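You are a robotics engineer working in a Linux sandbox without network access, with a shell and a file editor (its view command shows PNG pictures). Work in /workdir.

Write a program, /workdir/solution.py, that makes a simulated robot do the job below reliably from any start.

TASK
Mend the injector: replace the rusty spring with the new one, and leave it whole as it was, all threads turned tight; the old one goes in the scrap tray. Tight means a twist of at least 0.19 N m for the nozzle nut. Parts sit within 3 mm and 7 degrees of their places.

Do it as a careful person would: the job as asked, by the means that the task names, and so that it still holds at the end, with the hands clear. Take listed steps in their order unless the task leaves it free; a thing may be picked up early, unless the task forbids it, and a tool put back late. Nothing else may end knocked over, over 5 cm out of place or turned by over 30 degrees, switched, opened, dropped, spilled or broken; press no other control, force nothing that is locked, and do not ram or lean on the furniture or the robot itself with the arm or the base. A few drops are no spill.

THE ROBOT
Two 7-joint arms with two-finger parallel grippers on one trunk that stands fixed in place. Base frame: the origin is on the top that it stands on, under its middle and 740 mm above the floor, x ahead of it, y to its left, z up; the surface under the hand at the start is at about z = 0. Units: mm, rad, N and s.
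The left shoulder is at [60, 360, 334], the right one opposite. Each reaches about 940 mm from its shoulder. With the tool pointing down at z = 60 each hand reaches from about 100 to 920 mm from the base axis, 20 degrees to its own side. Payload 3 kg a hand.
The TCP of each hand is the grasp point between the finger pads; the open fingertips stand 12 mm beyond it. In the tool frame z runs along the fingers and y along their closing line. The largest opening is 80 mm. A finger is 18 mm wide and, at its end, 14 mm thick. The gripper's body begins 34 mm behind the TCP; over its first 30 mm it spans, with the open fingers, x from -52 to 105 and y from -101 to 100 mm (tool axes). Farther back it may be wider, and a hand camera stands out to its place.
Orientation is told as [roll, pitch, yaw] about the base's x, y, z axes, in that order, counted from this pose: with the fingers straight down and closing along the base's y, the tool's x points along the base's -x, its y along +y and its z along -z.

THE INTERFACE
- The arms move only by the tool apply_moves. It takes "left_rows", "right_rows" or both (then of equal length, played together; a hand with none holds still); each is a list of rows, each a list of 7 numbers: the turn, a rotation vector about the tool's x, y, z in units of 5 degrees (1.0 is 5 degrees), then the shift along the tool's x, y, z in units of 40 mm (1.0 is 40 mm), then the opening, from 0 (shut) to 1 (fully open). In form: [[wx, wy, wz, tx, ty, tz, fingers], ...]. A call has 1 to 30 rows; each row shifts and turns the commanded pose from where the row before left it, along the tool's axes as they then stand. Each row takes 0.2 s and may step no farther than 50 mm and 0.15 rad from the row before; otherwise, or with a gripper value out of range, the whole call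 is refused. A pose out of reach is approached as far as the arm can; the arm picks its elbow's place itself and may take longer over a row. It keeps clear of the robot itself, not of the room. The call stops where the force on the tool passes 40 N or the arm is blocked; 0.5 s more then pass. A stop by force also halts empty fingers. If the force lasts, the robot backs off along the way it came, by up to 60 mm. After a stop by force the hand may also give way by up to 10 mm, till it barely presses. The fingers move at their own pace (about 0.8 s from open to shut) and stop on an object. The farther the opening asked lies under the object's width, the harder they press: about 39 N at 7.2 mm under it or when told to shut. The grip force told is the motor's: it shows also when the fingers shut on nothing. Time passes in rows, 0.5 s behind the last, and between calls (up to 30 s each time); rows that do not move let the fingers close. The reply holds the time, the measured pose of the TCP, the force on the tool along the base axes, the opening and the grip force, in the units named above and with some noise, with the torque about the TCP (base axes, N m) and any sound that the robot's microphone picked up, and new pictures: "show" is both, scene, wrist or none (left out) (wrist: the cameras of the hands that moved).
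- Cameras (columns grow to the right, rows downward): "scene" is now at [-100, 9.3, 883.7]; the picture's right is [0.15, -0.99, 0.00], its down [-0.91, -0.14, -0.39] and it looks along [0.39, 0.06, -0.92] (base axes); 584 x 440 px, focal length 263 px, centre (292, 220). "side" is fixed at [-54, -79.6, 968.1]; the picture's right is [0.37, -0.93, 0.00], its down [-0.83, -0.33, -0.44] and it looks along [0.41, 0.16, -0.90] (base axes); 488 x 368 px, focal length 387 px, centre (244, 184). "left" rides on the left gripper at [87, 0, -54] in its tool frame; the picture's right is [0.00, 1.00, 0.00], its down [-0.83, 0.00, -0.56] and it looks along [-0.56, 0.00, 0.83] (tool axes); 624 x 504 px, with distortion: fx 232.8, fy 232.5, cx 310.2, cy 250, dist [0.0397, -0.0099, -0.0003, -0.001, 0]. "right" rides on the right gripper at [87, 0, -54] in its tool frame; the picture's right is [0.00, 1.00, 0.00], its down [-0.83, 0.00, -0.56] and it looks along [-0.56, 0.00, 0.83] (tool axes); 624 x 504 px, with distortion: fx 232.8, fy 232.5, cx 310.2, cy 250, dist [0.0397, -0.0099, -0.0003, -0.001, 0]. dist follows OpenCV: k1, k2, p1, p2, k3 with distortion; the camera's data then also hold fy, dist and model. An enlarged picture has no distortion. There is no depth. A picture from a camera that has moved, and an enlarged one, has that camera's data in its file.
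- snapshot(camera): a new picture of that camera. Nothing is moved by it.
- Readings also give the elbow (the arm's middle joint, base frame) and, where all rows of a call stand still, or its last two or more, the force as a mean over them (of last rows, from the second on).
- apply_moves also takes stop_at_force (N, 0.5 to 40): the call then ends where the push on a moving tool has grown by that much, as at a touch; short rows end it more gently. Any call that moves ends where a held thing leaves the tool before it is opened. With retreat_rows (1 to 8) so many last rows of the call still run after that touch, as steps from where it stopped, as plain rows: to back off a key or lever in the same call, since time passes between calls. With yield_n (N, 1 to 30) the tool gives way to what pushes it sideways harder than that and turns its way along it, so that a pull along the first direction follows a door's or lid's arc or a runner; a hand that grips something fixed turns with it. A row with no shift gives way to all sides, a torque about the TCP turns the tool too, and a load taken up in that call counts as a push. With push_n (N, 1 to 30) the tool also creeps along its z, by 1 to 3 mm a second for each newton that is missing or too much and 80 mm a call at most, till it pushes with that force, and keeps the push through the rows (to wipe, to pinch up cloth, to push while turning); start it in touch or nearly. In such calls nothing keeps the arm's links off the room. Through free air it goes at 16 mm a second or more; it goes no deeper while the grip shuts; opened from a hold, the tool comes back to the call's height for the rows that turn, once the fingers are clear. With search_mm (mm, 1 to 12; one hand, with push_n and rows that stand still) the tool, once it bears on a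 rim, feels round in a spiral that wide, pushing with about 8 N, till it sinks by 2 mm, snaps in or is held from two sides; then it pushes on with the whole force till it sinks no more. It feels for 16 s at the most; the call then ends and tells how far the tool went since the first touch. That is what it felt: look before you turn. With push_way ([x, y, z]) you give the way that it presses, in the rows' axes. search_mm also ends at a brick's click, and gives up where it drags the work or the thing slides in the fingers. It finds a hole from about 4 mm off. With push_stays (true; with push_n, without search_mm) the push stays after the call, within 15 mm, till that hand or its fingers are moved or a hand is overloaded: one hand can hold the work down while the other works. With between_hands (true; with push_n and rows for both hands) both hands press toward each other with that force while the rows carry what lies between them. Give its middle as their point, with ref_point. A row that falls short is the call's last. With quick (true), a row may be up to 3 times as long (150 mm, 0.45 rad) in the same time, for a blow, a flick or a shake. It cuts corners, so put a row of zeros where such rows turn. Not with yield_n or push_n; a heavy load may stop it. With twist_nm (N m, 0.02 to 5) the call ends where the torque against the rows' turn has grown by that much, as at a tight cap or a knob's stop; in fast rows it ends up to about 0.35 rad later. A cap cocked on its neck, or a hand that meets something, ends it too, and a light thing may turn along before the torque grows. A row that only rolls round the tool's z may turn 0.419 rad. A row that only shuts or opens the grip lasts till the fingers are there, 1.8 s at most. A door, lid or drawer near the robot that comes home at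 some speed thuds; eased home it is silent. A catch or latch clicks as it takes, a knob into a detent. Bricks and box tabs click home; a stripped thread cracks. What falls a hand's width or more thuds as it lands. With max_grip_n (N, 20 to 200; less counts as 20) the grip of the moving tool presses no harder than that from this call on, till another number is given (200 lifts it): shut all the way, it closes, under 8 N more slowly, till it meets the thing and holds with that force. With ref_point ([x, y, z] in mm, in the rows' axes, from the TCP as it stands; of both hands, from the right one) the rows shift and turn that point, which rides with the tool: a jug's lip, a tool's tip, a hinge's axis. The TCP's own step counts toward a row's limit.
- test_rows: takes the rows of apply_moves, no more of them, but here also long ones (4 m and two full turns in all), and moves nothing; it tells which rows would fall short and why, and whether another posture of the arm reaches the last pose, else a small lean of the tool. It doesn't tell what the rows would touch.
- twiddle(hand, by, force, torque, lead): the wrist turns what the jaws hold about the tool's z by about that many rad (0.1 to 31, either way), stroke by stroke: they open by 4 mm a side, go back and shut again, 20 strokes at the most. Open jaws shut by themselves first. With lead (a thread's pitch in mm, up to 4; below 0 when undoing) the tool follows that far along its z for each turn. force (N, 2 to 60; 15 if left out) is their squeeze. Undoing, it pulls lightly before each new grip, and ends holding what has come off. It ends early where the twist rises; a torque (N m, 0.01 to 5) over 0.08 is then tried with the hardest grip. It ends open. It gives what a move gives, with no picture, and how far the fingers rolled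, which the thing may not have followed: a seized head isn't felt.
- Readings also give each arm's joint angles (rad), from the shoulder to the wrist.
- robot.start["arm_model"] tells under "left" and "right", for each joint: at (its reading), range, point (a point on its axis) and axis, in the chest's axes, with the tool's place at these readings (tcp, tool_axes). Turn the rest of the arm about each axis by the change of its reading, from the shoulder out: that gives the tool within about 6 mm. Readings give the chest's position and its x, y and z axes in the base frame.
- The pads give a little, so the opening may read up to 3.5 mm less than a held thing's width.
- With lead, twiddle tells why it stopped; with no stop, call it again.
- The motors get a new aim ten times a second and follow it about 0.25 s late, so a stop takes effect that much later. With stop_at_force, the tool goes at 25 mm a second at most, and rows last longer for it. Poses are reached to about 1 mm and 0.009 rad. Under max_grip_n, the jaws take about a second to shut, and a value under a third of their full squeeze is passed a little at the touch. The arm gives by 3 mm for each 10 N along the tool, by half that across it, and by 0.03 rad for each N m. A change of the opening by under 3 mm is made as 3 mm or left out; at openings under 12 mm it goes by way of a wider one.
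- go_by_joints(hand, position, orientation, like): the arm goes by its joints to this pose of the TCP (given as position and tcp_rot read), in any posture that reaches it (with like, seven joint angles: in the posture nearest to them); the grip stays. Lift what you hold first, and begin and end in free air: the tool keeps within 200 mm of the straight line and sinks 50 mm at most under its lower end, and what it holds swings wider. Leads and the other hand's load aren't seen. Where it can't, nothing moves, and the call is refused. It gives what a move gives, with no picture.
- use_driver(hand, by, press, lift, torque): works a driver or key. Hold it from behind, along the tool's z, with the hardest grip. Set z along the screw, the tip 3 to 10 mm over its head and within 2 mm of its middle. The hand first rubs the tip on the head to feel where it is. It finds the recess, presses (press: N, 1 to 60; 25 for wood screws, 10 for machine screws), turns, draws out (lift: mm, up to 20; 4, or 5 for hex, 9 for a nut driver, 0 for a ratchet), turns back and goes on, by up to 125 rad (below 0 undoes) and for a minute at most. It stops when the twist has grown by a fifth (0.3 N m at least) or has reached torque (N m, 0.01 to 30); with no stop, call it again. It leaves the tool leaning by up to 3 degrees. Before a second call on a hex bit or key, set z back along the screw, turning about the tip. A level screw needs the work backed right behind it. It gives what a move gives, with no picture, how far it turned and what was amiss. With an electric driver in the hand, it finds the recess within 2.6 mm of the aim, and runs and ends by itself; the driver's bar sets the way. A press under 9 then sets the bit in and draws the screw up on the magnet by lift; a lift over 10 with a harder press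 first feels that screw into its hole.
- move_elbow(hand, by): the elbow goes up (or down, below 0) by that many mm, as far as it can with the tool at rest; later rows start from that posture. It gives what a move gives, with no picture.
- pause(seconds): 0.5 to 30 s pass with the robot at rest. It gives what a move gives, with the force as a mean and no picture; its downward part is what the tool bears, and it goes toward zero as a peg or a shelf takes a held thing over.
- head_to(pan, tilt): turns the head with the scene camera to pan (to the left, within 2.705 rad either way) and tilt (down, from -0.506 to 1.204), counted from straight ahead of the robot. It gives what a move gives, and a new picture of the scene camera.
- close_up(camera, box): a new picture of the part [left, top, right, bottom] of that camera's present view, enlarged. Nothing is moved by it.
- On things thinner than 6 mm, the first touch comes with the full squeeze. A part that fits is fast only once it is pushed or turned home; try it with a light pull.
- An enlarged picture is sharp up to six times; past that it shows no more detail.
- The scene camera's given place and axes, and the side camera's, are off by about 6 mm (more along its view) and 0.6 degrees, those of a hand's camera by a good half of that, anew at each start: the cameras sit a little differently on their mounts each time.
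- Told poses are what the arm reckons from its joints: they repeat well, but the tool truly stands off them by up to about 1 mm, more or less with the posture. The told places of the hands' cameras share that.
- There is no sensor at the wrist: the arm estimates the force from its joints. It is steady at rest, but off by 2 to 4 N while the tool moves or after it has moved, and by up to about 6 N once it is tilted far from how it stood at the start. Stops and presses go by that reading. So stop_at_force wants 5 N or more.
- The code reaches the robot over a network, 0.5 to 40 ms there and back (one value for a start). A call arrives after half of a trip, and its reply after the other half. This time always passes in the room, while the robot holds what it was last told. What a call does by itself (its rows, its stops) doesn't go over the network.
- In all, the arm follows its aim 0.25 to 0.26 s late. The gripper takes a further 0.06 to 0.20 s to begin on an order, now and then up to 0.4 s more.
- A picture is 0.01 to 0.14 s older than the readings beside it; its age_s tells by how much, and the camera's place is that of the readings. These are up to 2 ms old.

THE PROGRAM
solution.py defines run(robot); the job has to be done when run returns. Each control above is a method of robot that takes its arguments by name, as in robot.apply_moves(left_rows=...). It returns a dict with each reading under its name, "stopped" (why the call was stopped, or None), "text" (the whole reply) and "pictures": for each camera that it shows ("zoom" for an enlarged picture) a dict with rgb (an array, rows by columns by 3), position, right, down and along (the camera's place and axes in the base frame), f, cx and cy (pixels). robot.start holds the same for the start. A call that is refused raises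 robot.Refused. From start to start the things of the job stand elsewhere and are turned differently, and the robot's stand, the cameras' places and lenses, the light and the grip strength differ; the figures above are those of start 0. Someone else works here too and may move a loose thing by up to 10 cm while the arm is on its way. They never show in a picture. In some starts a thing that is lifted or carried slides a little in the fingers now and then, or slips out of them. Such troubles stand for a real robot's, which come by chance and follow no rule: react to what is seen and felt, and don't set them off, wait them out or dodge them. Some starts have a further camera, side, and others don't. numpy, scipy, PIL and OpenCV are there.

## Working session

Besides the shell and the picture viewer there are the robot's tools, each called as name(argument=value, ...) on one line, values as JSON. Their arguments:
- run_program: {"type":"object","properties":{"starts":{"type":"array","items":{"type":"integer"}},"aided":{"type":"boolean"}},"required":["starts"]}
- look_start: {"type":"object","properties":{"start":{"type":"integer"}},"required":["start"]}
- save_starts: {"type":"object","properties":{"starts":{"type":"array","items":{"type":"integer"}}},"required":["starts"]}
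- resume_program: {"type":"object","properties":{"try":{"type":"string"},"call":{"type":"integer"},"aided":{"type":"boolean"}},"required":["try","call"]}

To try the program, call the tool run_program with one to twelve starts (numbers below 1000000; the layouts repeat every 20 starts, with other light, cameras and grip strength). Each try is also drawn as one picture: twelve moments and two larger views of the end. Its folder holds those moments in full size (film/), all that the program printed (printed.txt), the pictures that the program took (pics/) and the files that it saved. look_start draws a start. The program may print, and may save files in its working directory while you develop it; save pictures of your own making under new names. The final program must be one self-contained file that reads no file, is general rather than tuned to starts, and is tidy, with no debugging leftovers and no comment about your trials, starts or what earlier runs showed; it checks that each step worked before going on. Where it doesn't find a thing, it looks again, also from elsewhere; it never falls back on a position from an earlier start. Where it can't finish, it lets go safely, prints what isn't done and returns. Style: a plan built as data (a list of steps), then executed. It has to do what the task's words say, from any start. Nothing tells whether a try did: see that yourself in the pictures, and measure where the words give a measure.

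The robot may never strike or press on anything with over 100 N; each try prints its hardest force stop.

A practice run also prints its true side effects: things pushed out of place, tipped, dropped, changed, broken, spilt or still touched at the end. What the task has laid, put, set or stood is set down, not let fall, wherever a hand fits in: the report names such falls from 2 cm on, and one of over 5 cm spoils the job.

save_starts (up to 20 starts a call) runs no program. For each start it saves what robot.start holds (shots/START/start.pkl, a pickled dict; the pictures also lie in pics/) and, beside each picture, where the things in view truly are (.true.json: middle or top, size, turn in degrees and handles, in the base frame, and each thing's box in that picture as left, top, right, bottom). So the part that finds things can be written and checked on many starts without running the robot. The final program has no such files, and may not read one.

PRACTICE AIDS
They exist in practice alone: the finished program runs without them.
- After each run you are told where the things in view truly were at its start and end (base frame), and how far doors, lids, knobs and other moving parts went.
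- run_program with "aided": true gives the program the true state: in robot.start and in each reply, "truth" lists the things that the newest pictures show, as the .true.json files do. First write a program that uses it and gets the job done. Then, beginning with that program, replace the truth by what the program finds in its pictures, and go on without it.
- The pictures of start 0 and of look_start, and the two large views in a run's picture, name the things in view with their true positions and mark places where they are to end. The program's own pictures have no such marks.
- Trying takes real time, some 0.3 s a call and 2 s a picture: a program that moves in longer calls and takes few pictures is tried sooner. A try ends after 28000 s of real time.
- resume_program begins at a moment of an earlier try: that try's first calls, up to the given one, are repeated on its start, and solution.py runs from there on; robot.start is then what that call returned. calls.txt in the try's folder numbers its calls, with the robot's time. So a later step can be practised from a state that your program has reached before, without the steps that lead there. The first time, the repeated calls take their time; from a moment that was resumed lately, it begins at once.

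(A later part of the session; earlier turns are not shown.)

```bash
cd /workdir; cat src/00_head.py src/15_shape.py src/20_view.py
```

```text
"""Mend the injector: strip it, swap the rusty spring for the new one, build it up again.

Lengths are in mm, forces in N; yaw and tilt of the hand are in degrees.
"""
import itertools
from contextlib import suppress
from dataclasses import dataclass, field

import cv2
import numpy as np
from scipy.optimize import least_squares
from scipy.spatial.transform import Rotation

UP = np.array([0.0, 0.0, 1.0])
FINGERS_DOWN = np.diag([-1.0, 1.0, -1.0])
RIM = np.array([[np.cos(angle), np.sin(angle), 0] for angle in np.radians(np.arange(0, 360, 15))])
SAFE_HEIGHT = 350.0


class Trouble(Exception):
    """A step cannot be finished."""


class Lost(Trouble):
    """A part is not where it was believed to be."""


class NoWay(Trouble):
    """The arm cannot get there without touching something."""


def unit(vector):
    return vector / np.linalg.norm(vector, axis=-1, keepdims=True)


def turn(vector):
    return cv2.Rodrigues(np.asarray(vector, float))[0]


def turn_of(matrix):
    return Rotation.from_matrix(matrix).as_rotvec()


def about_z(degrees):
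    return turn(np.radians(degrees) * UP)


def turn_between(start, end):
    axis = np.cross(start, end)
    size = np.linalg.norm(axis)
    return turn(axis / size * np.arctan2(size, start @ end)) if size > 1e-9 else np.eye(3)


def bearing_of(vector):
    return np.degrees(np.arctan2(vector[..., 1], vector[..., 0]))


def wrapped(degrees):
    return (degrees + 180) % 360 - 180


def apart(points, point):
    """Distance as seen from above."""
    return np.linalg.norm(points[..., :2] - point[..., :2], axis=-1)


def at_height(point, z):
    return np.array([point[0], point[1], z], float)


def grid(*axes):
    return np.stack(np.meshgrid(*axes, indexing="ij"), -1).reshape(-1, len(axes)).astype(float)


def spread(reach, step):
    count = int(round(reach / step))
    return np.arange(-count, count + 1) * float(step)


@dataclass
class Shape:
    """A turned part: its outer profile and further visible rings, as (height, radius), and the leans it can rest at."""

    profile: list
    marks: list = field(default_factory=list)
    unseen: list = field(default_factory=list)
    rests: tuple = (0, 90, 180)

    @property
    def height(self):
        return self.profile[-1][0]

    @property
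    def radius(self):
        return max(radius for _, radius in self.profile)

    def outline(self, eye, pitch=1.0):
        """Points and tangents of the edges seen from eye, all in the part's own frame."""
        points, tangents = [], []
        for z, radius in self.profile + self.marks:
            if (z, radius) not in self.unseen:
                angles = np.linspace(0, 2 * np.pi, max(8, int(2 * np.pi * radius / pitch)), endpoint=False)
                cos, sin = np.cos(angles), np.sin(angles)
                points.append(np.column_stack([radius * cos, radius * sin, z + 0 * cos]))
                tangents.append(np.column_stack([-sin, cos, 0 * cos]))
        for (low, radius), (high, above) in zip(self.profile, self.profile[1:]):
            if radius == above and high - low > 3 and np.hypot(*eye[:2]) > 1.5 * radius:
                heights = np.arange(low + 0.5, high, pitch * 0.6)
                for side in (-1, 1):
                    angle = np.arctan2(eye[1], eye[0]) + side * np.arccos(radius / np.hypot(*eye[:2]))
                    points.append(radius * np.array([np.cos(angle), np.sin(angle), 0]) + heights[:, None] * UP)
                    tangents.append(np.tile(UP, (len(heights), 1)))
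        points, tangents = np.vstack(points), np.vstack(tangents)
        rays = points[:, None] + np.geomspace(0.5, 100, 36)[:, None] * unit(eye - points)[:, None]
        seen = ~self.holds(rays, -0.1).any(1)
        return points[seen], tangents[seen]

    def holds(self, points, margin=0.0):
        heights, radii = np.array(self.profile).T
        radius = np.interp(points[..., 2], heights + 1e-6 * np.arange(len(heights)), radii, -9, -9)
        return np.hypot(points[..., 0], points[..., 1]) < radius + margin

    def resting(self, place):
        """The ways in which it can stand or lie with its middle over a place."""
        for lean in np.radians(self.rests):
            for bearing in RIM if np.sin(lean) > 0.1 else RIM[:1]:
                axis = np.sin(lean) * bearing + np.cos(lean) * UP
                solid = Solid(self, place - self.height / 2 * axis, axis)
                yield Solid(self, solid.foot + (place[2] - solid.base) * UP, axis)


BODY = Shape([(0, 18), (14.7, 18), (16, 17), (16, 15), (26.6, 15), (28, 13.6), (28, 4.6), (34.5, 4.6), (36, 3.4)])
SPRING = Shape([(0, 10), (30, 10)], marks=[(0, 5.6), (30, 5.6)], rests=(0, 90))
SEAT = Shape([(0, 3.6), (1, 4.6), (6, 4.6), (6, 10), (12.6, 10), (14, 8.7), (14, 3), (28.4, 3), (30, 1.8)],
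             rests=(0, 44, 90, 114))
CAGE = Shape([(0, 14), (47.3, 14), (48, 13.4)], marks=[(18.2, 14), (22, 14), (39.5, 14), (40.4, 14), (48, 4.7)])
NOZZLE = Shape([(0, 13), (12.7, 13), (14, 12), (14, 5), (34, 5), (36, 3.6), (36, 1.5), (39, 0.6)],
               marks=[(8.4, 13)], rests=(0, 90, 111))
NUT = Shape([(0, 18.5), (43, 18.5), (43, 19.2), (72, 19.2), (72, 18.5), (79, 18.5), (81, 16.5)],
            marks=[(72.8, 18.5), (75.3, 18.5), (81, 7)], unseen=[(43, 18.5), (43, 19.2), (72, 19.2), (72, 18.5)])


@dataclass
class Solid:
    """A shape at a place: the middle of its foot and the direction of its axis."""

    shape: Shape
    foot: np.ndarray
    axis: np.ndarray = field(default_factory=UP.copy)
    score: float = 0.0

    def at(self, height):
        return self.foot + height * self.axis

    @property
    def middle(self):
        return self.at(self.shape.height / 2)

    @property
    def top(self):
        return self.at(self.shape.height)

    @property
    def base(self):
        """The height of its lowest point."""
        lean = np.radians(self.lean)
        return self.foot[2] + min(z * np.cos(lean) - radius * np.sin(lean) for z, radius in self.shape.profile)

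    @property
    def lean(self):
        return np.degrees(np.arccos(np.clip(self.axis[2], -1, 1)))

    def hull(self, margin=0.0):
        """Points on a cylinder around it."""
        rim = RIM[::2] @ turn_between(UP, self.axis).T * (self.shape.radius + margin)
        return np.vstack([self.at(height) + rim for height in np.linspace(-margin, self.shape.height + margin, 4)])

    def holds(self, points):
        return self.shape.holds((points - self.foot) @ turn_between(UP, self.axis), -0.2)

    def outline(self, view, others=(), pitch=1.0):
        """Points and tangents of the edges that neither other solids nor the fingers hide."""
        axes = turn_between(UP, self.axis)
        points, tangents = self.shape.outline((view.origin - self.foot) @ axes, pitch)
        points, tangents = self.foot + points @ axes.T, tangents @ axes.T
        rays = points[:, None] + np.geomspace(0.7, 110, 40)[:, None] * unit(view.origin - points)[:, None]
        hidden = view.in_hand(rays)
        for other in others:
            hidden |= other.holds(rays)
        seen = ~hidden.any(1) & view.inside(view.project(points))
        return points[seen], tangents[seen]

    def moved(self, pivot, axes, change):
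        """A copy, shifted and turned about the pivot along the given axes."""
        spin = turn(axes @ change[3:])
        return Solid(self.shape, pivot + spin @ (self.foot - pivot) + axes @ change[:3], spin @ self.axis)

# ---------------------------------------------------------------- pictures

COLOURS = {"red": (8, -5.6, -0.5), "yellow": (-3.6, 3, -0.1), "blue": (-3.5, -3.5, 0.0), "pale": (0, -4, 1.1)}


def sample(image, pixels):
    """Bilinear values of an image at pixels (..., 2); zero outside."""
    flat = pixels.reshape(-1, 2).astype(np.float32)
    count = len(flat)
    flat = np.pad(flat, ((0, -count % 1024), (0, 0))).reshape(-1, 1024, 2)
    values = cv2.remap(image, flat, None, cv2.INTER_LINEAR)
    return values.reshape(-1, *image.shape[2:])[:count].reshape(*pixels.shape[:-1], *image.shape[2:])


def smooth(image, size):
    return cv2.GaussianBlur(image, (0, 0), size)


class View:
    """A picture with its camera; mount is the camera's measured shift and turn on its bracket."""

    def __init__(self, picture, mount=None):
        self.picture = picture
        self.rgb = picture.get("rgb")
        self.focal = np.array([picture["f"], picture.get("fy", picture["f"])])
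        self.centre = np.array([picture["cx"], picture["cy"]]) - 0.5
        self.dist = picture.get("dist")
        self.maps = {}
        self.tcp = self.tool_axes = self.gap = None
        self.remount(np.zeros(6) if mount is None else mount)

    def remount(self, mount):
        axes = np.array([self.picture[key] for key in ("right", "down", "along")], float)
        self.origin = self.picture["position"] + mount[:3] @ axes
        self.axes = turn(mount[3:]) @ axes

    def depth(self, points):
        return (points - self.origin) @ self.axes[2]

    def project(self, points):
        local = (points - self.origin) @ self.axes.T
        flat = local[..., :2] / np.maximum(local[..., 2:], 1.0)
        if self.dist is not None:
            k1, k2, p1, p2 = self.dist[:4]
            x, y = flat[..., 0], flat[..., 1]
            square = np.minimum(x * x + y * y, 4.0)
            bulge = 1 + k1 * square + k2 * square ** 2
            flat = np.stack([x * bulge + 2 * p1 * x * y + p2 * (square + 2 * x * x),
                             y * bulge + 2 * p2 * x * y + p1 * (square + 2 * y * y)], -1)
        return flat * self.focal + self.centre

    def inside(self, pixels, border=3):
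        size = np.array(self.rgb.shape[1::-1])
        return ((pixels > border) & (pixels < size - 1 - border)).all(-1)

    def in_hand(self, points):
        """Which points lie in the fingers or the body of the hand that carries this camera."""
        if self.tcp is None:
            return np.zeros(points.shape[:-1], bool)
        x, y, z = np.moveaxis((points - self.tcp) @ self.tool_axes, -1, 0)
        depth, back = np.abs(y) - self.gap / 2, np.clip(-5 - z, 0, 20)
        finger = (np.abs(x) < 10 + 0.1 * back) & (z < 13) & (depth > 0.3 * back - 0.5) & (depth < 15 + 0.8 * back)
        return finger | ((z < -33) & (np.abs(x) < 22))

    def normals(self, points, tangents):
        along = unit(self.project(points + 0.05 * tangents) - self.project(points) + 1e-12)
        return np.stack([-along[..., 1], along[..., 0]], -1)

    def colour(self, name, blur):
        """How much each pixel is of a colour, from 0 to 1, and whether it shows the room rather than the hand."""
        if (name, blur) not in self.maps:
            red, green, blue = np.moveaxis(np.log(self.rgb.astype(np.float32) + 15), 2, 0)
            by_warmth, by_gold, level = COLOURS[name]
            share = np.clip(by_warmth * (red - green) + by_gold * (green - blue) + level, 0, 1)
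            valid = self.room_mask()
            self.maps[name, blur] = np.dstack([smooth(share, blur) * valid, valid])
        return self.maps[name, blur]

    def room_mask(self):
        valid = np.ones(self.rgb.shape[:2], np.float32)
        if self.tcp is not None:
            valid[max(0, int(self.project(self.tcp + 16 * self.tool_axes[:, 2])[1])):] = 0
        return valid

    def laid_on(self, points, hulls=()):
        """The logarithm of the colour at points of the bench, and whether they are in sight beside the hulls."""
        valid = self.room_mask()
        for hull in hulls:
            cv2.fillConvexPoly(valid, cv2.convexHull(self.project(hull).round().astype(np.int32)), 0)
        pixels = self.project(points)
        return np.log(sample(self.rgb.astype(np.float32), pixels) + 15), (sample(valid, pixels) > 0.99) & (self.depth(points) > 0)

    def tensor(self):
        """Edge strength, in units of the picture's grain, and the doubled direction of its gradient."""
        if "tensor" not in self.maps:
            soft = smooth(np.log(self.rgb.astype(np.float32) + 25), 1.1)
            dx = cv2.Scharr(soft, -1, 1, 0) / 32
            dy = cv2.Scharr(soft, -1, 0, 1) / 32
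            tone = np.eye(3, dtype=np.float32) * 2 - 0.4
            dx, dy = dx @ tone, dy @ tone
            double = np.dstack([(dx * dx - dy * dy).sum(2), 2 * (dx * dy).sum(2)])
            energy = np.linalg.norm(double, axis=2) + 1e-12
            grain = max(0.012, 2.0 * np.sqrt(np.median(energy)))
            self.maps["tensor"] = np.sqrt(energy) / grain, double / energy[..., None]
        return self.maps["tensor"]

    def edges(self, blur):
        """Thinned edges, spread over about so many pixels, as doubled directions."""
        if "thin" not in self.maps:
            strength, double = self.tensor()
            angle = 0.5 * np.arctan2(double[..., 1], double[..., 0])
            across = np.dstack([np.cos(angle), np.sin(angle)])
            here = np.dstack(np.meshgrid(*map(np.arange, self.rgb.shape[1::-1])))
            crest = (strength >= sample(strength, here + across)) & (strength >= sample(strength, here - across))
            weight = crest * strength ** 2 / (1 + strength ** 2)
            self.maps["thin"] = (double * weight[..., None]).astype(np.float32)
        if blur not in self.maps:
            wide = smooth(self.maps["thin"], blur) * (2.5 * blur)
            self.maps[blur] = wide / np.maximum(1.0, np.linalg.norm(wide, axis=2, keepdims=True))
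        return self.maps[blur]

    def support(self, points, normals, blur):
        """How well edges of the picture lie on model points (..., n, 3), from 0 to 1 for each."""
        double = np.stack([normals[..., 0] ** 2 - normals[..., 1] ** 2, 2 * normals[..., 0] * normals[..., 1]], -1)
        return (sample(self.edges(blur), self.project(points)) * double).sum(-1)

    def nearest_edges(self, pixels, normals, reach):
        """Distance along each normal to the best edge that runs the right way, and its weight."""
        strength, double = self.tensor()
        steps = spread(reach + 1, 0.5)
        line = pixels[:, None] + steps[:, None] * normals[:, None]
        wanted = np.stack([normals[:, 0] ** 2 - normals[:, 1] ** 2, 2 * normals[:, 0] * normals[:, 1]], -1)
        agree = (sample(double, line) * wanted[:, None]).sum(-1)[:, 1:-1]
        value = sample(strength, line)
        before, middle, after = value[:, :-2], value[:, 1:-1], value[:, 2:]
        weight = (middle > before) * (middle >= after) * np.clip(3 * agree - 2, 0, 1) * middle ** 2 / (1 + middle ** 2)
        best = np.argmax(weight * np.exp(-(steps[1:-1] / reach) ** 2 * 1.5), 1)
        rows = np.arange(len(pixels))
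        around = sample(strength, line[rows, best + 1][:, None] + spread(1, 1)[:, None] * normals[:, None])
        bend = np.minimum(around[:, 0] - 2 * around[:, 1] + around[:, 2], -1e-6)
        shift = np.clip(0.5 * (around[:, 0] - around[:, 2]) / bend, -0.6, 0.6)
        return steps[best + 1] + shift, weight[rows, best]
```

```bash
cd /workdir; cat src/25_fit.py src/27_search.py src/30_room.py
```

```text
def shifted(points, pivot, axes, changes):
    """Points (n, 3) under each of the changes (m, 6), as Solid.moved makes them."""
    spins = Rotation.from_rotvec(changes[:, 3:] @ axes.T).as_matrix()
    return (points - pivot) @ spins.swapaxes(1, 2) + (pivot + changes[:, :3] @ axes.T)[:, None]


def fit(view, guess, span, doubt, pivot=None, axes=np.eye(3), others=()):
    """Lay the outline of a solid on the edges of a picture.

    The three shifts and three turns are searched as far as span and then refined, each held to the
    guess as firmly as its doubt says. The result carries the share of the outline that was found.
    """
    pivot = guess.top if pivot is None else pivot
    span, doubt = np.array(span, float), np.array(doubt, float)
    pixel = view.depth(guess.middle) / view.focal[0]
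    lever = np.array([1, 1, 1] + [max(np.linalg.norm(guess.hull() - pivot, axis=1))] * 3)
    change = np.zeros(6)

    def outline(pitch):
        points, tangents = guess.moved(pivot, axes, change).outline(view, others, pitch)
        return points, view.normals(points, tangents), pivot + axes @ change[:3]

    reach = span * lever
    step = max(1.5 * pixel, (np.prod(2 * reach[reach > 0]) / 2500) ** (1 / np.count_nonzero(reach)))
    while True:
        points, normals, centre = outline(max(1.5, step))
        if len(points) < 12:
            return Solid(guess.shape, guess.foot, guess.axis)
        changes = grid(*[spread(far, step) for far in reach]) / lever
        blur = max(1.5, round(0.6 * step / pixel))
        change = change + changes[view.support(shifted(points, centre, axes, changes), normals, blur).mean(1).argmax()]
        if step < 3 * pixel:
            break
        reach, step = np.minimum(reach, 1.5 * step), step / 2.5

    probes = np.vstack([np.zeros(6), np.diag(0.05 / lever)])
    for window in (5, 4, 3, 2.5, 2):
        points, normals, centre = outline(0.8)
        if len(points) < 12:
            return Solid(guess.shape, guess.foot, guess.axis)
        pixels = view.project(shifted(points, centre, axes, probes))
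        rates = ((pixels[1:] - pixels[0]) * normals).sum(2).T / (0.05 / lever)
        offsets, weights = view.nearest_edges(pixels[0], normals, window)
        weights = weights / (1 + (2.5 * offsets / window) ** 2) * 60 / len(points)
        change = change + np.linalg.solve((rates.T * weights) @ rates + np.diag(doubt ** -2),
                                          rates.T @ (weights * offsets) - change / doubt ** 2)
    found = guess.moved(pivot, axes, change)
    found.score = float(view.support(points, normals, 1.5).mean())
    return found


def calibrate(views, seen, height):
    """The camera's mount and the place of a point at a known height, from its places in the axes of several views."""
    def misses(values):
        parts = [values[:6] / [4, 4, 6, 0.008, 0.008, 0.008]]
        for view, local in zip(views, seen):
            view.remount(values[:6])
            miss = view.axes @ (np.array([*values[6:], height]) - view.origin) - local
            along = unit(local) * (miss @ unit(local))
            parts.append((miss - along) / 0.3 + along / (0.006 * np.linalg.norm(local)))
        return np.concatenate(parts)

    result = least_squares(misses, [0] * 6 + list((views[0].origin + seen[0] @ views[0].axes)[:2]), loss="soft_l1", f_scale=2.0)
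    return result.x[:6], np.array([*result.x[6:], height])


def recognise(views, shape, place):
    """The way of resting near a place that agrees best with two views."""
    shifts = area(np.zeros(2), 12 + shape.height / 3, 1.5)
    guesses = []
    for guess in shape.resting(place):
        scores = np.zeros(len(shifts))
        for view in views:
            points, tangents = guess.outline(view, pitch=2.0)
            if len(points):
                blur = max(1.5, round(1.1 * view.focal[0] / view.depth(place)))
                scores += view.support(points + shifts[:, None], view.normals(points, tangents), blur).mean(1)
        guesses.append(Solid(shape, guess.foot + shifts[scores.argmax()], guess.axis, scores.max()))
    found = []
    for guess in sorted(guesses, key=lambda solid: -solid.score)[:6]:
        scores = []
        for view in views + views:
            guess = fit(view, guess, [2, 2, 0, 0, 0, 0.12], [2, 2, 0.5, 0.03, 0.03, 0.15], guess.middle)
            scores.append(guess.score)
        found.append(Solid(shape, guess.foot, guess.axis, np.mean(scores[len(views):])))
    return max(found, key=lambda solid: solid.score)


MAP_PITCH = 2.0


def frame(half_x, half_y, z):
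    """Points round a level rectangle."""
    parts = np.linspace(-0.8, 0.8, 4)
    return np.vstack([grid([-half_x, half_x], parts * half_y, [z]), grid(parts * half_x, [-half_y, half_y], [z])])


def on_leaflet(across, up):
    """Points in the plane of the leaflet, from the middle of its lower edge."""
    return grid(across, up) @ np.array([[1, 0, 0], [0, 0.5, 0.866]])


# A pattern is a list of (colour, points that have it, points that lack it); all its entries have to hold.
STAND_FROM_AFAR = [("red", 25 * RIM[::3] + 35 * UP, 110 * RIM[::2]),
                   ("yellow", grid([0], [0], [110, 125, 140]), 60 * RIM[::3] + 125 * UP)]
STAND_PATTERN = [("red", np.vstack([frame(52, 30, 9), grid([-36, 36], [-17, 17], [57])]), frame(61, 39, 4))]
TRAY_PATTERN = [("yellow", frame(62, 47, 24), np.vstack([frame(74, 59, 24), frame(36, 22, 4)]))]
SPRING_PATTERN = [("blue", np.vstack([8 * RIM[::4] + 28 * UP, 6 * RIM[::8] + 12 * UP]), 30 * RIM[::3] + 15 * UP)]
LEAFLET_PATTERN = [("pale", on_leaflet(spread(190, 38), [9]), grid(spread(190, 38), [-9], [0]))] + [
    ("pale", on_leaflet([side * 203], spread(50, 20) + 70), on_leaflet([side * 218], spread(50, 20) + 70))
    for side in (-1, 1)]


def placed(points, places):
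    """Points (n, 3) put at places (m, 3) of x, y and yaw."""
    cos, sin = np.cos(np.radians(places[:, 2:])), np.sin(np.radians(places[:, 2:]))
    x, y, z = points.T
    return np.stack([places[:, :1] + cos * x - sin * y, places[:, 1:2] + sin * x + cos * y, z + 0 * cos], -1)


def pattern_score(views, pattern, places, blur):
    scores = []
    for colour, *groups in pattern:
        shares = []
        for points in (placed(group, places) for group in groups):
            sums = sum(sample(view.colour(colour, blur), view.project(points)).mean(1) for view in views)
            shares.append(sums[:, 0] / np.maximum(sums[:, 1], 0.5))
        scores.append(shares[0] - shares[1])
    return np.min(scores, 0) * 0.6 + np.mean(scores, 0) * 0.4


def search(views, pattern, places, steps):
    """The place (x, y, yaw) at which a pattern shows best, refined from a coarse grid, and its score."""
    scores = np.concatenate([pattern_score(views, pattern, part, max(steps[0] / 4, 1.0))
                             for part in np.array_split(places, len(places) // 8000 + 1)])
    places, around = places[np.argsort(-scores)[:40]], grid(*[spread(step > 0, 1) * step for step in steps])
    for part in (0.6, 0.35, 0.2, 0.1):
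        places = (places[:, None] + part * around).reshape(-1, 3)
        scores = pattern_score(views, pattern, places, 1.0)
        places = places[np.argsort(-scores)[:40]]
    return places[0], scores.max()


def area(centre, reach, step, yaws=(0,)):
    places = grid(spread(reach, step), spread(reach, step), yaws)
    return places[np.hypot(*places[:, :2].T) <= reach] + at_height(centre, 0)


def bench_grid(centre, reach):
    ticks = spread(reach, MAP_PITCH)
    return (grid(ticks, ticks, [0]) + at_height(centre, 0)).reshape(len(ticks), len(ticks), 3)


def bare_spots(views, centre, reach, room):
    """Spots near centre around which two views agree on flat wood, each with that much room."""
    points = bench_grid(centre, reach + room)
    layers = []
    for view in views:
        logs, seen = view.laid_on(points)
        tint = smooth(-np.diff(logs, axis=2), 1.5)
        wooden = seen & (np.abs(tint - np.median(tint[seen], 0)).max(2) < 0.12)
        layers.append((smooth(logs[..., 1], 1.3) - smooth(logs[..., 1], 5), wooden))
    bare = np.zeros(points.shape[:2], bool)
    for (first, wooden), (second, also) in itertools.combinations(layers, 2):
        product, power = smooth(2 * first * second, 5), smooth(first ** 2 + second ** 2, 5)
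        bare |= wooden & also & (product + 1e-4 > 0.5 * (power + 1e-4))
    bare = cv2.medianBlur(bare.astype(np.uint8), 5)
    free = cv2.distanceTransform(np.pad(bare, 1), cv2.DIST_L2, 3)[1:-1, 1:-1] * MAP_PITCH
    return points[::5, ::5][free[::5, ::5] > room]


def changed_places(before, after, near, known, size, count):
    """Patches of about a size where views from the same poses differ most, leaving out the known hulls."""
    points = bench_grid(near, 640)
    total, weight = np.zeros((2, *points.shape[:2]))
    for old, new in zip(before, after):
        (old_logs, old_seen), (new_logs, new_seen) = old.laid_on(points), new.laid_on(points, known)
        seen = old_seen & new_seen
        change = smooth(np.clip(new_logs - old_logs, -2, 2) * seen[..., None], 1.2)
        change -= cv2.medianBlur((change * 60 + 128.5).astype(np.uint8), 2 * (size // 2) + 15) / 60 - 128 / 60
        amount = np.abs(change[..., 1]) + 2.5 * np.abs(np.diff(change, axis=2)).sum(2)
        total += np.sqrt(np.minimum(amount, 1.0)) * seen
        weight += seen
    distance = np.linalg.norm(points - at_height(near, 0), axis=2)
    scores = smooth(total / np.maximum(weight + 0.3, 1.0), size / 9) / (1 + distance / 600)
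    places = []
    for _ in range(count):
        places.append(points.reshape(-1, 3)[scores.argmax()])
        scores[np.linalg.norm(points - places[-1], axis=2) < 20 + size / 3] = 0
    return places


# ---------------------------------------------------------------- kinematics and clearance

def hand_axes(poses):
    """Tool axes, as columns, of poses (x, y, z, yaw, tilt); the tilt is about the closing line."""
    angles = poses[..., 3:].reshape(-1, 2)
    return (Rotation.from_euler("ZY", angles, degrees=True).as_matrix() @ FINGERS_DOWN).reshape(*poses.shape[:-1], 3, 3)


class Chain:
    """Kinematics of one arm, for many postures at once."""

    def __init__(self, start, hand):
        model = start["arm_model"][hand]
        chest, chest_axes = np.array(start["chest position"]), np.array(start["chest axes"])
        self.at, self.range = np.array(model["at"]), np.array(model["range"])
        self.points = chest + np.array(model["point"]) @ chest_axes
        self.axes = unit(np.array(model["axis"]) @ chest_axes)
        self.tcp = chest + np.array(model["tcp"]) @ chest_axes
        self.tool_axes = (np.array(model["tool_axes"]) @ chest_axes).T
        self.shoulder = self.points[0]
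        self.side = np.sign(self.shoulder[1])
        self.sense = np.sign(self.axes[0, 2])

    def frames(self, joints):
        """Points and axes of the joints, and place and axes of the tool."""
        spin, shift = np.tile(np.eye(3), (len(joints), 1, 1)), np.zeros((len(joints), 3))
        points, axes = [], []
        for point, axis, angle in zip(self.points, self.axes, (joints - self.at).T):
            points.append(spin @ point + shift)
            axes.append(spin @ axis)
            spin = spin @ Rotation.from_rotvec(angle[:, None] * axis).as_matrix()
            shift = points[-1] - spin @ point
        return np.stack(points, 1), np.stack(axes, 1), spin @ self.tcp + shift, spin @ self.tool_axes

    def follow(self, joints, paths):
        """Postures along paths (n, m, 5) by least joint motion, and the worst miss on each path."""
        joints = np.broadcast_to(joints, (len(paths), 7))
        postures, worst = [], np.zeros(len(paths))
        for poses in paths.swapaxes(0, 1):
            wanted = hand_axes(poses)
            for _ in range(6):
                points, axes, tcp, tool = self.frames(joints)
                miss = np.hstack([(poses[:, :3] - tcp) / 300, turn_of(wanted @ tool.swapaxes(1, 2))])
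                if np.quantile(np.abs(miss).max(1), 0.9) < 1e-3:
                    break
                rates = np.concatenate([np.cross(axes, tcp[:, None] - points) / 300, axes], 2)
                pull = np.linalg.solve(rates.swapaxes(1, 2) @ rates + 1e-3 * np.eye(6), miss[..., None])
                joints = joints + np.clip((rates @ pull)[..., 0], -0.4, 0.4)
            postures.append(joints)
            worst = np.maximum(worst, 300 * np.linalg.norm(miss, axis=1))
        return np.stack(postures, 1), worst

    def slack(self, joints):
        """Angle left before a joint meets its end or the elbow stands straight."""
        ends = np.minimum(joints - self.range[:, 0], self.range[:, 1] - joints).min(-1)
        return np.minimum(ends, joints[..., 3] - 0.55)

    def balls(self, joints):
        """Centres (n, k, 3) and radii of balls that cover the links from the elbow to the flange."""
        points, axes, tcp, tool = self.frames(joints)
        elbow, wrist, inner, up = points[:, 3], points[:, 5], -self.side * axes[:, 5], -tool[..., 2]
        balls = [(wrist + part * (elbow - wrist), 65) for part in np.linspace(0, 1, 9)]
        balls += [(wrist + part * (elbow - wrist) + 80 * inner, 55) for part in (0, 0.12, 0.24, 0.36)]
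        balls += [(tcp + 207 * up, 55), ((tcp + 207 * up + wrist) / 2, 55), (tcp + 150 * up, 50)]
        return np.stack([centre for centre, _ in balls], 1), np.array([radius for _, radius in balls])


def skin(xs, ys, zs, pitch):
    """Points on the faces of a box."""
    lines = [np.linspace(low, high, int(np.ceil((high - low) / pitch)) + 1) for low, high in (xs, ys, zs)]
    points = grid(*lines)
    return points[((points == points.min(0)) | (points == points.max(0))).any(1)]


HAND_SKIN = np.vstack([
    skin((-20, 20), (-104, 101), (-47, -34), 14),
    skin((-24, 24), (-104, 101), (-112, -60), 26),
    skin((-52, -30), (-16, 16), (-82, -45), 16),
    [[x, y, z] for y in (-13, 0, 13) for x, z in ((45, -80), (60, -72), (72, -62), (84, -55), (95, -48), (107, -68))],
    skin((-34, 34), (-90, 90), (-150, -110), 30),
    48 * RIM[::2] - 105 * UP,
])


def finger_skin(gap):
    one = np.vstack([skin((-9, 9), (0, 14), (-5, 12), 9), skin((-10, 10), (6, 27), (-34, -20), 11)]) + [0, gap / 2, 0]
    return np.vstack([one, one * [1, -1, 1]])


@dataclass
class Block:
    """An obstacle: an upright box with rounded corners whose front may lean back.

    The hand may go straight down into one that is marked as work.
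    """

    centre: np.ndarray
    top: float
    half: tuple = (0.0, 0.0)
    radius: float = 0.0
    yaw: float = 0.0
    lean: float = 0.0
    under: float = -1000.0
    work: bool = False

    def distance(self, points):
        local = (points[..., :2] - self.centre[:2]) @ about_z(self.yaw)[:2, :2]
        back = 0.5 * self.lean * np.minimum(points[..., 2], self.top)
        along, across = np.abs(local[..., 0]) - self.half[0], np.abs(local[..., 1] - back) - self.half[1] + back
        height = np.maximum(points[..., 2] - self.top, self.under - points[..., 2])
        return outside(outside(along, across) - self.radius, height)

    def covers(self, points):
        return self.distance(points * [1, 1, 0]) < 0

    def hull(self):
        corners = grid([-self.half[0], self.half[0]], [-self.half[1], self.half[1]], [0, self.top])
        corners[:, 1] += (corners[:, 1] < 0) * self.lean * corners[:, 2]
        return at_height(self.centre, 0) + corners @ about_z(self.yaw).T


def outside(first, second):
    return np.hypot(np.maximum(first, 0), np.maximum(second, 0)) + np.minimum(np.maximum(first, second), 0)


def clearance(chain, postures, paths, tool_points, blocks, upright):
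    """Least distance of the arm, the hand and its load from the bench and the blocks along each path."""
    poses = paths.reshape(-1, 5)
    centres, radii = chain.balls(postures.reshape(-1, 7))
    points = np.hstack([centres, poses[:, None, :3] + np.vstack([HAND_SKIN, tool_points]) @ hand_axes(poses).swapaxes(1, 2)])
    radii = np.pad(radii, (0, points.shape[1] - len(radii)))
    lowest = points[..., 2] - radii
    least = lowest[:, :-len(tool_points) if upright else None].min(1)
    for block in blocks:
        near = lowest < block.top + 35
        near[:, len(centres[0]):] &= (block.distance(poses[:, :3]) < 220)[:, None]
        if upright and block.work:
            near[block.covers(poses[:, :3])] = False
        rows, columns = np.nonzero(near)
        np.minimum.at(least, rows, block.distance(points[rows, columns]) - radii[columns])
    return least.reshape(paths.shape[:2]).min(1)


def crowding(distance):
    return 400 / np.clip(distance + 2, 1, 37) - 400 / 37


def routes(start, goals, hover, height):
    """Corners of ways that go straight up to at least the height, across, and straight down to each goal."""
    corners = np.stack([np.tile(start, (len(goals), 1))] * 2 + [goals] * 2, 1)
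    corners[:, 2, 2] += hover
    corners[:, 1:3, 2] = np.maximum(corners[:, 1:3, 2], height)
    return corners


def legs_of(corners):
    return [np.linspace(corners[:, leg], corners[:, leg + 1], count + 1)[1:].swapaxes(0, 1)
            for leg, count in enumerate((6, 20, 9))]
```

```bash
cd /workdir; cat src/40_arm.py; cat dev/hook.py dev/build.py
```

```text
# ---------------------------------------------------------------- one arm

GRIP_FORCE = 40


class Arm:
    """Moves one hand through poses (x, y, z, yaw, tilt) and takes pictures with its camera."""

    def __init__(self, robot, hand):
        self.robot, self.hand = robot, hand
        self.chain = Chain(robot.start, hand)
        self.reply = robot.start
        self.opening = 80.0
        self.pose = np.zeros(5)
        self.resync()
        self.lens = {key: value for key, value in robot.start["pictures"][hand].items() if key != "rgb"}
        self.lens_size = np.array(robot.start["pictures"][hand]["rgb"].shape[1::-1])
        told = View(self.lens)
        self.camera_place, self.camera_axes = (told.origin - self.position) @ self.axes, told.axes @ self.axes
        self.mount = np.zeros(6)

    def reading(self, name):
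        return np.array(self.reply[f"{self.hand}_{name}"], float)

    @property
    def position(self):
        return self.reading("position")

    @property
    def axes(self):
        return Rotation.from_euler("xyz", self.reading("tcp_rot")).as_matrix() @ FINGERS_DOWN

    @property
    def joints(self):
        return self.reading("joint angles")

    @property
    def gap(self):
        return float(self.reading("finger_gap"))

    def resync(self):
        """Take the measured pose for the commanded one."""
        self.aim = self.position, self.axes
        closing, along = self.axes[:, 1], self.axes[:, 2]
        yaw = self.pose[3] + wrapped(bearing_of(closing) - 90 - self.pose[3])
        tilt = np.degrees(np.arctan2(-along @ about_z(yaw)[:, 0], -along[2]))
        self.pose = np.array([*self.position, yaw, tilt])

    def send(self, rows, **options):
        self.reply = self.robot.apply_moves(**{f"{self.hand}_rows": np.array(rows, float).tolist()}, **options)

    def move(self, *corners, step=40.0, **options):
        """Go along straight lines through the corners; tells whether the last one was reached."""
        poses = [self.pose]
        for corner in corners:
            way = corner - poses[-1]
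            count = np.ceil(max(np.linalg.norm(way[:3]) / step, np.linalg.norm(way[3:]) / 7.5) - 1e-3)
            poses += list(np.linspace(poses[-1], corner, int(count) + 1)[1:])
        poses = poses[1:] + [np.array(corners[-1], float)] * 2
        for first in range(0, len(poses), 30):
            rows = []
            for self.pose in poses[first:first + 30]:
                (place, axes), self.aim = self.aim, (self.pose[:3], hand_axes(self.pose))
                spin = np.degrees(turn_of(axes.T @ self.aim[1])) / 5
                rows.append([*spin, *((self.aim[0] - place) @ axes / 40), self.opening / 80])
            wrist, yaw = self.joints[6], poses[first][3]
            self.send(rows, **options)
            if self.reply["stopped"] or "out of reach" in self.reply["text"]:
                self.pose = np.array([*self.position, yaw + self.chain.sense * np.degrees(wrist - self.joints[6]), 0])
                self.resync()
                return False
        if not options:
            self.correct_aim()
        return True

    def correct_aim(self):
        """In free air, a lasting miss means that the commanded pose is not the one believed."""
        miss, twist = self.position - self.aim[0], turn_of(self.axes @ self.aim[1].T)
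        self.aim = (self.aim[0] + miss * (1.0 if np.linalg.norm(miss) > 1.2 else 0.35),
                    turn(twist * (1.0 if np.linalg.norm(twist) > 0.012 else 0.25)) @ self.aim[1])

    def raised(self, z):
        return np.array([*self.pose[:2], z, *self.pose[3:]])

    def set_fingers(self, opening):
        self.opening = opening
        self.send([[0, 0, 0, 0, 0, 0, opening / 80]] * 3, max_grip_n=GRIP_FORCE)

    def raise_elbow(self):
        """Bring an elbow that has drifted aside back over the line from the shoulder to the wrist."""
        shoulder, elbow, wrist = self.chain.frames(self.joints[None])[0][0, [0, 3, 5]]
        if abs((elbow - shoulder) @ unit(np.cross(UP, wrist - shoulder))) > 70:
            self.reply = self.robot.move_elbow(hand=self.hand, by=200)

    def twiddle(self, **options):
        wrist = self.joints[6]
        self.reply = self.robot.twiddle(hand=self.hand, **options)
        self.pose[3] += self.chain.sense * np.degrees(wrist - self.joints[6])
        self.resync()

    def middle_yaw(self, point):
        """The yaw over point at which the wrist is about in the middle of its range."""
        return bearing_of(point - self.chain.shoulder) - np.degrees(self.chain.sense * self.chain.range[6].mean())

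    def within_wrist(self, poses):
        """The same poses, with yaws that lie within half a turn of the wrist's middle."""
        middle = self.middle_yaw(poses[:, :3])
        return np.column_stack([poses[:, :3], middle + wrapped(poses[:, 3] - middle), poses[:, 4]])

    def stow(self, away_from):
        """Swing up and out, leaning away from a point."""
        way, side = self.chain.shoulder - away_from, self.chain.side
        end = side * np.clip(side * np.arctan2(way[1], way[0]) % (2 * np.pi), np.radians(90), np.radians(135))
        self.move(self.raised(max(self.pose[2], SAFE_HEIGHT + 70)))
        for bearing in np.linspace(self.joints[0], self.chain.sense * end, 4)[1:]:
            joints = np.array([bearing, 0.1, 0, 1.5, 0, 1.54, 0])
            _, _, tcp, tool = self.chain.frames(joints[None])
            angles = Rotation.from_matrix(tool[0] @ FINGERS_DOWN).as_euler("xyz")
            self.reply = self.robot.go_by_joints(hand=self.hand, position=tcp[0].tolist(), orientation=angles.tolist(),
                                                 like=joints.tolist())
        self.pose[3] = np.degrees(end)
        self.resync()

    def bulk(self, resting):
        """The base and shoulder as obstacles, and for a resting arm the rest of it."""
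        shoulder = self.chain.shoulder
        blocks = [Block(shoulder - [40, 0, 0], 25, (40, 10), 80), Block(shoulder, 140, radius=72),
                  Block(shoulder, 400, radius=63 if resting else 130)]
        if resting:
            blocks.append(Block(shoulder, 900, (0, 70), 65, self.chain.sense * np.degrees(self.joints[0]), under=250))
        return blocks

    def view(self, picture):
        view = View(picture, self.mount)
        told = View(picture)
        view.tool_axes = told.axes.T @ self.camera_axes
        view.tcp = told.origin - view.tool_axes @ self.camera_place
        view.gap = self.gap
        return view

    def look(self):
        return self.view(self.robot.snapshot(camera=self.hand)["pictures"][self.hand])

    def look_at(self, points):
        """An enlarged picture that holds all the points."""
        right, down, along = self.camera_axes @ self.axes.T
        lens = dict(self.lens, position=self.position + self.axes @ self.camera_place, right=right, down=down, along=along)
        pixels = View(lens, self.mount).project(points)
        half = np.clip((np.ptp(pixels, axis=0) / self.lens_size).max() / 2, 1 / 12, 0.5) * self.lens_size
        middle = np.clip((pixels.min(0) + pixels.max(0)) / 2, half, self.lens_size - half)
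        box = [int(round(edge)) for edge in (*(middle - half), *(middle + half))]
        return self.view(self.robot.close_up(camera=self.hand, box=box)["pictures"]["zoom"])

    def rate(self, goals, penalties, tool_points, blocks, hover):
        """The cost of the best free way to each goal, infinite where there is none, and that way's corners."""
        costs, best = np.full(len(goals), np.inf), np.zeros((len(goals), 4, 5))
        least_slack = np.clip(self.chain.slack(self.joints) - 0.06, 0.0, 0.12)
        floor = min(self.pose[2], goals[:, 2].min() + hover)
        for height in [floor] + [height for height in range(70, 400, 60) if height > floor + 15]:
            chosen = np.nonzero(penalties + 0.04 * (height - floor) < costs.min() + 25)[0]
            ways = routes(self.pose, goals[chosen], hover, height)
            cost = (penalties[chosen] + 0.01 * np.abs(ways[:, 3, 3] - self.pose[3])
                    + 0.04 * (ways[:, 1:3, 2].mean(1) - floor))
            joints = np.tile(self.joints, (len(chosen), 1))
            for leg, needed in enumerate((-np.inf, 8, 2.5)):
                if not len(chosen):
                    break
                paths = legs_of(ways)[leg]
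                postures, miss = self.chain.follow(joints, paths)
                room = clearance(self.chain, postures, paths, tool_points, blocks, upright=leg != 1)
                fine = (miss < 3) & (self.chain.slack(postures).min(1) > least_slack) & (room > needed)
                cost += crowding(np.maximum(room, 3))
                chosen, ways, cost, joints = chosen[fine], ways[fine], cost[fine], postures[fine, -1]
            cost += 60 * np.maximum(0.45 - self.chain.slack(joints), 0) + 2 * np.abs(joints[:, 6] - self.chain.range[6].mean())
            better = cost < costs[chosen]
            costs[chosen[better]], best[chosen[better]] = cost[better], ways[better]
        return costs, best
# ---- practice-only instrumentation
import pickle,time,sys,copy,traceback
np.set_printoptions(suppress=True,linewidth=220,precision=1)
LOGF=open('log.txt','w'); FITS=[]; D=dict(truth={},n=0,t=0,job=None,pic=0)
def say(*a): print(f"[{D['n']} {D['t']:.0f}s]",*a,file=LOGF,flush=True)
class Spy:
    def __init__(s,r): s.r=r; s.start=r.start; s.Refused=r.Refused; s.note(r.start)
    def note(s,r):
        for t in r.get('truth') or []:
            if 'centre' in t: D['truth'][t['name']]=(t,D['n'])
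    def __getattr__(s,k):
        f=getattr(s.r,k)
        def g(**kw):
            r=f(**kw); D['n']+=1; D['t']=r.get('time',D['t']); s.note(r)
            known=('time','left_','right_','chest','head pan')
            extra=[l for l in r['text'].split('\n') if not l.startswith(known) and 'joints allow' not in l] if k not in('close_up','snapshot') else []
            j=D['job']; h=j.arm.hand if j and j.arm else 'right'
            if extra or r.get('stopped') or 'stop_at_force' in kw or 'max_grip_n' in kw:
                say(' ',k,{a:b for a,b in kw.items() if 'rows' not in a and a not in('position','like','orientation')},r.get(h+'_position'),'F',r.get(h+'_ft_force'),'M',r.get(h+'_moment'),'gap',r.get(h+'_finger_gap'),extra)
            return r
        return g
def _wrap(cls,name,show=None):
    f=getattr(cls,name)
    def g(self,*a,**k):
        if show is None: say(name,*[x for x in a if isinstance(x,str)])
        r=f(self,*a,**k)
        if show: say(' ',name,show(self,a,r))
        return r
    setattr(cls,name,g)
for _n in('take','lower_onto','seek','let_go','unscrew','tighten','scrap'): _wrap(Job,_n)
_wrap(Job,'calibrate',lambda s,a,r:(len(a[0]),s.arm.mount[:3],np.degrees(s.arm.mount[3:]),r))
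_wrap(Job,'stands',lambda s,a,r:r)
_wrap(Job,'sight_held',lambda s,a,r:(s.hold.foot,(s.hold.axis*57.3)[:2],bool(r)))
_wrap(Arm,'plan',lambda s,a,r:(a[0][r[1]],{k:np.round(v,2).tolist() for k,v in s.last_plan.items()}))
_search=search
def search(*a):
    r=_search(*a); say('  search',a[1][0][0],r[0],round(r[1],2)); return r
_fit=fit
NAMES={id(NUT):['nozzle nut'],id(NOZZLE):['nozzle'],id(CAGE):['spring cage'],id(SEAT):['spring seat'],id(SPRING):['new spring','rusty spring'],id(BODY):['body']}
def fit(view,guess,span,doubt,pivot=None,axes=np.eye(3),others=()):
    r=_fit(view,guess,span,doubt,pivot,axes,others); who=sys._getframe(1).f_code.co_name
    mid=r.at(r.shape.height/2); ts=[D['truth'][n][0] for n in NAMES[id(r.shape)] if n in D['truth'] and D['truth'][n][1]==D['n']]
    t=min(ts,key=lambda t:np.linalg.norm(mid-t['centre'])) if ts else None
    say(f"   fit#{len(FITS)} {who} {t['name'] if t else NAMES[id(r.shape)][0]} {r.score:.2f}",r.foot,'moved',r.foot-guess.foot,f'lean {r.lean:.1f}',*(('ERR',mid-t['centre'],t['tilt']) if t else ()))
    v=copy.copy(view); v.maps={}
    FITS.append(dict(who=who,view=v.__dict__,name=NAMES[id(r.shape)][0],guess=(guess.foot,guess.axis),found=(r.foot,r.axis,r.score),span=span,doubt=doubt,pivot=pivot,axes=axes,others=[(NAMES[id(o.shape)][0],o.foot,o.axis) for o in others],truth=t))
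    return r
_run=run; _init=Job.__init__
def _i(self,robot): _init(self,robot); D['job']=self
Job.__init__=_i
_print=print
def print(*a,**k):
    if 'file' in k: return _print(*a,**k)
    say('>>',*a)
    if not str(a[0]).startswith('Done'): _print(*a)
def run(robot):
    t0=time.time(); c0=time.process_time()
    try: _run(Spy(robot))
    except Exception: say(traceback.format_exc()); _print('CRASH',traceback.format_exc()[-300:])
    finally:
        done={}
        for f in FITS:
            p=f['view']['picture']
            if id(p) not in done: done[id(p)]=dict(p,rgb=cv2.imencode('.jpg',p['rgb'],[cv2.IMWRITE_JPEG_QUALITY,97,cv2.IMWRITE_JPEG_SAMPLING_FACTOR,cv2.IMWRITE_JPEG_SAMPLING_FACTOR_444])[1])
            f['view']['picture']=done[id(p)]; f['view']['rgb']=None
        pickle.dump(FITS,open('fits.pkl','wb')); _print('real',round(time.time()-t0),'cpu',round(time.process_time()-c0))
import sys,glob
src=''.join(open(f).read() for f in sorted(glob.glob('/workdir/src/*.py')))
for f in sys.argv[1:]: src+='\n\n'+open(f).read()
open('/workdir/solution.py','w').write(src); compile(src,'solution.py','exec'); print('built',len(src.split('\n')),'lines')
```

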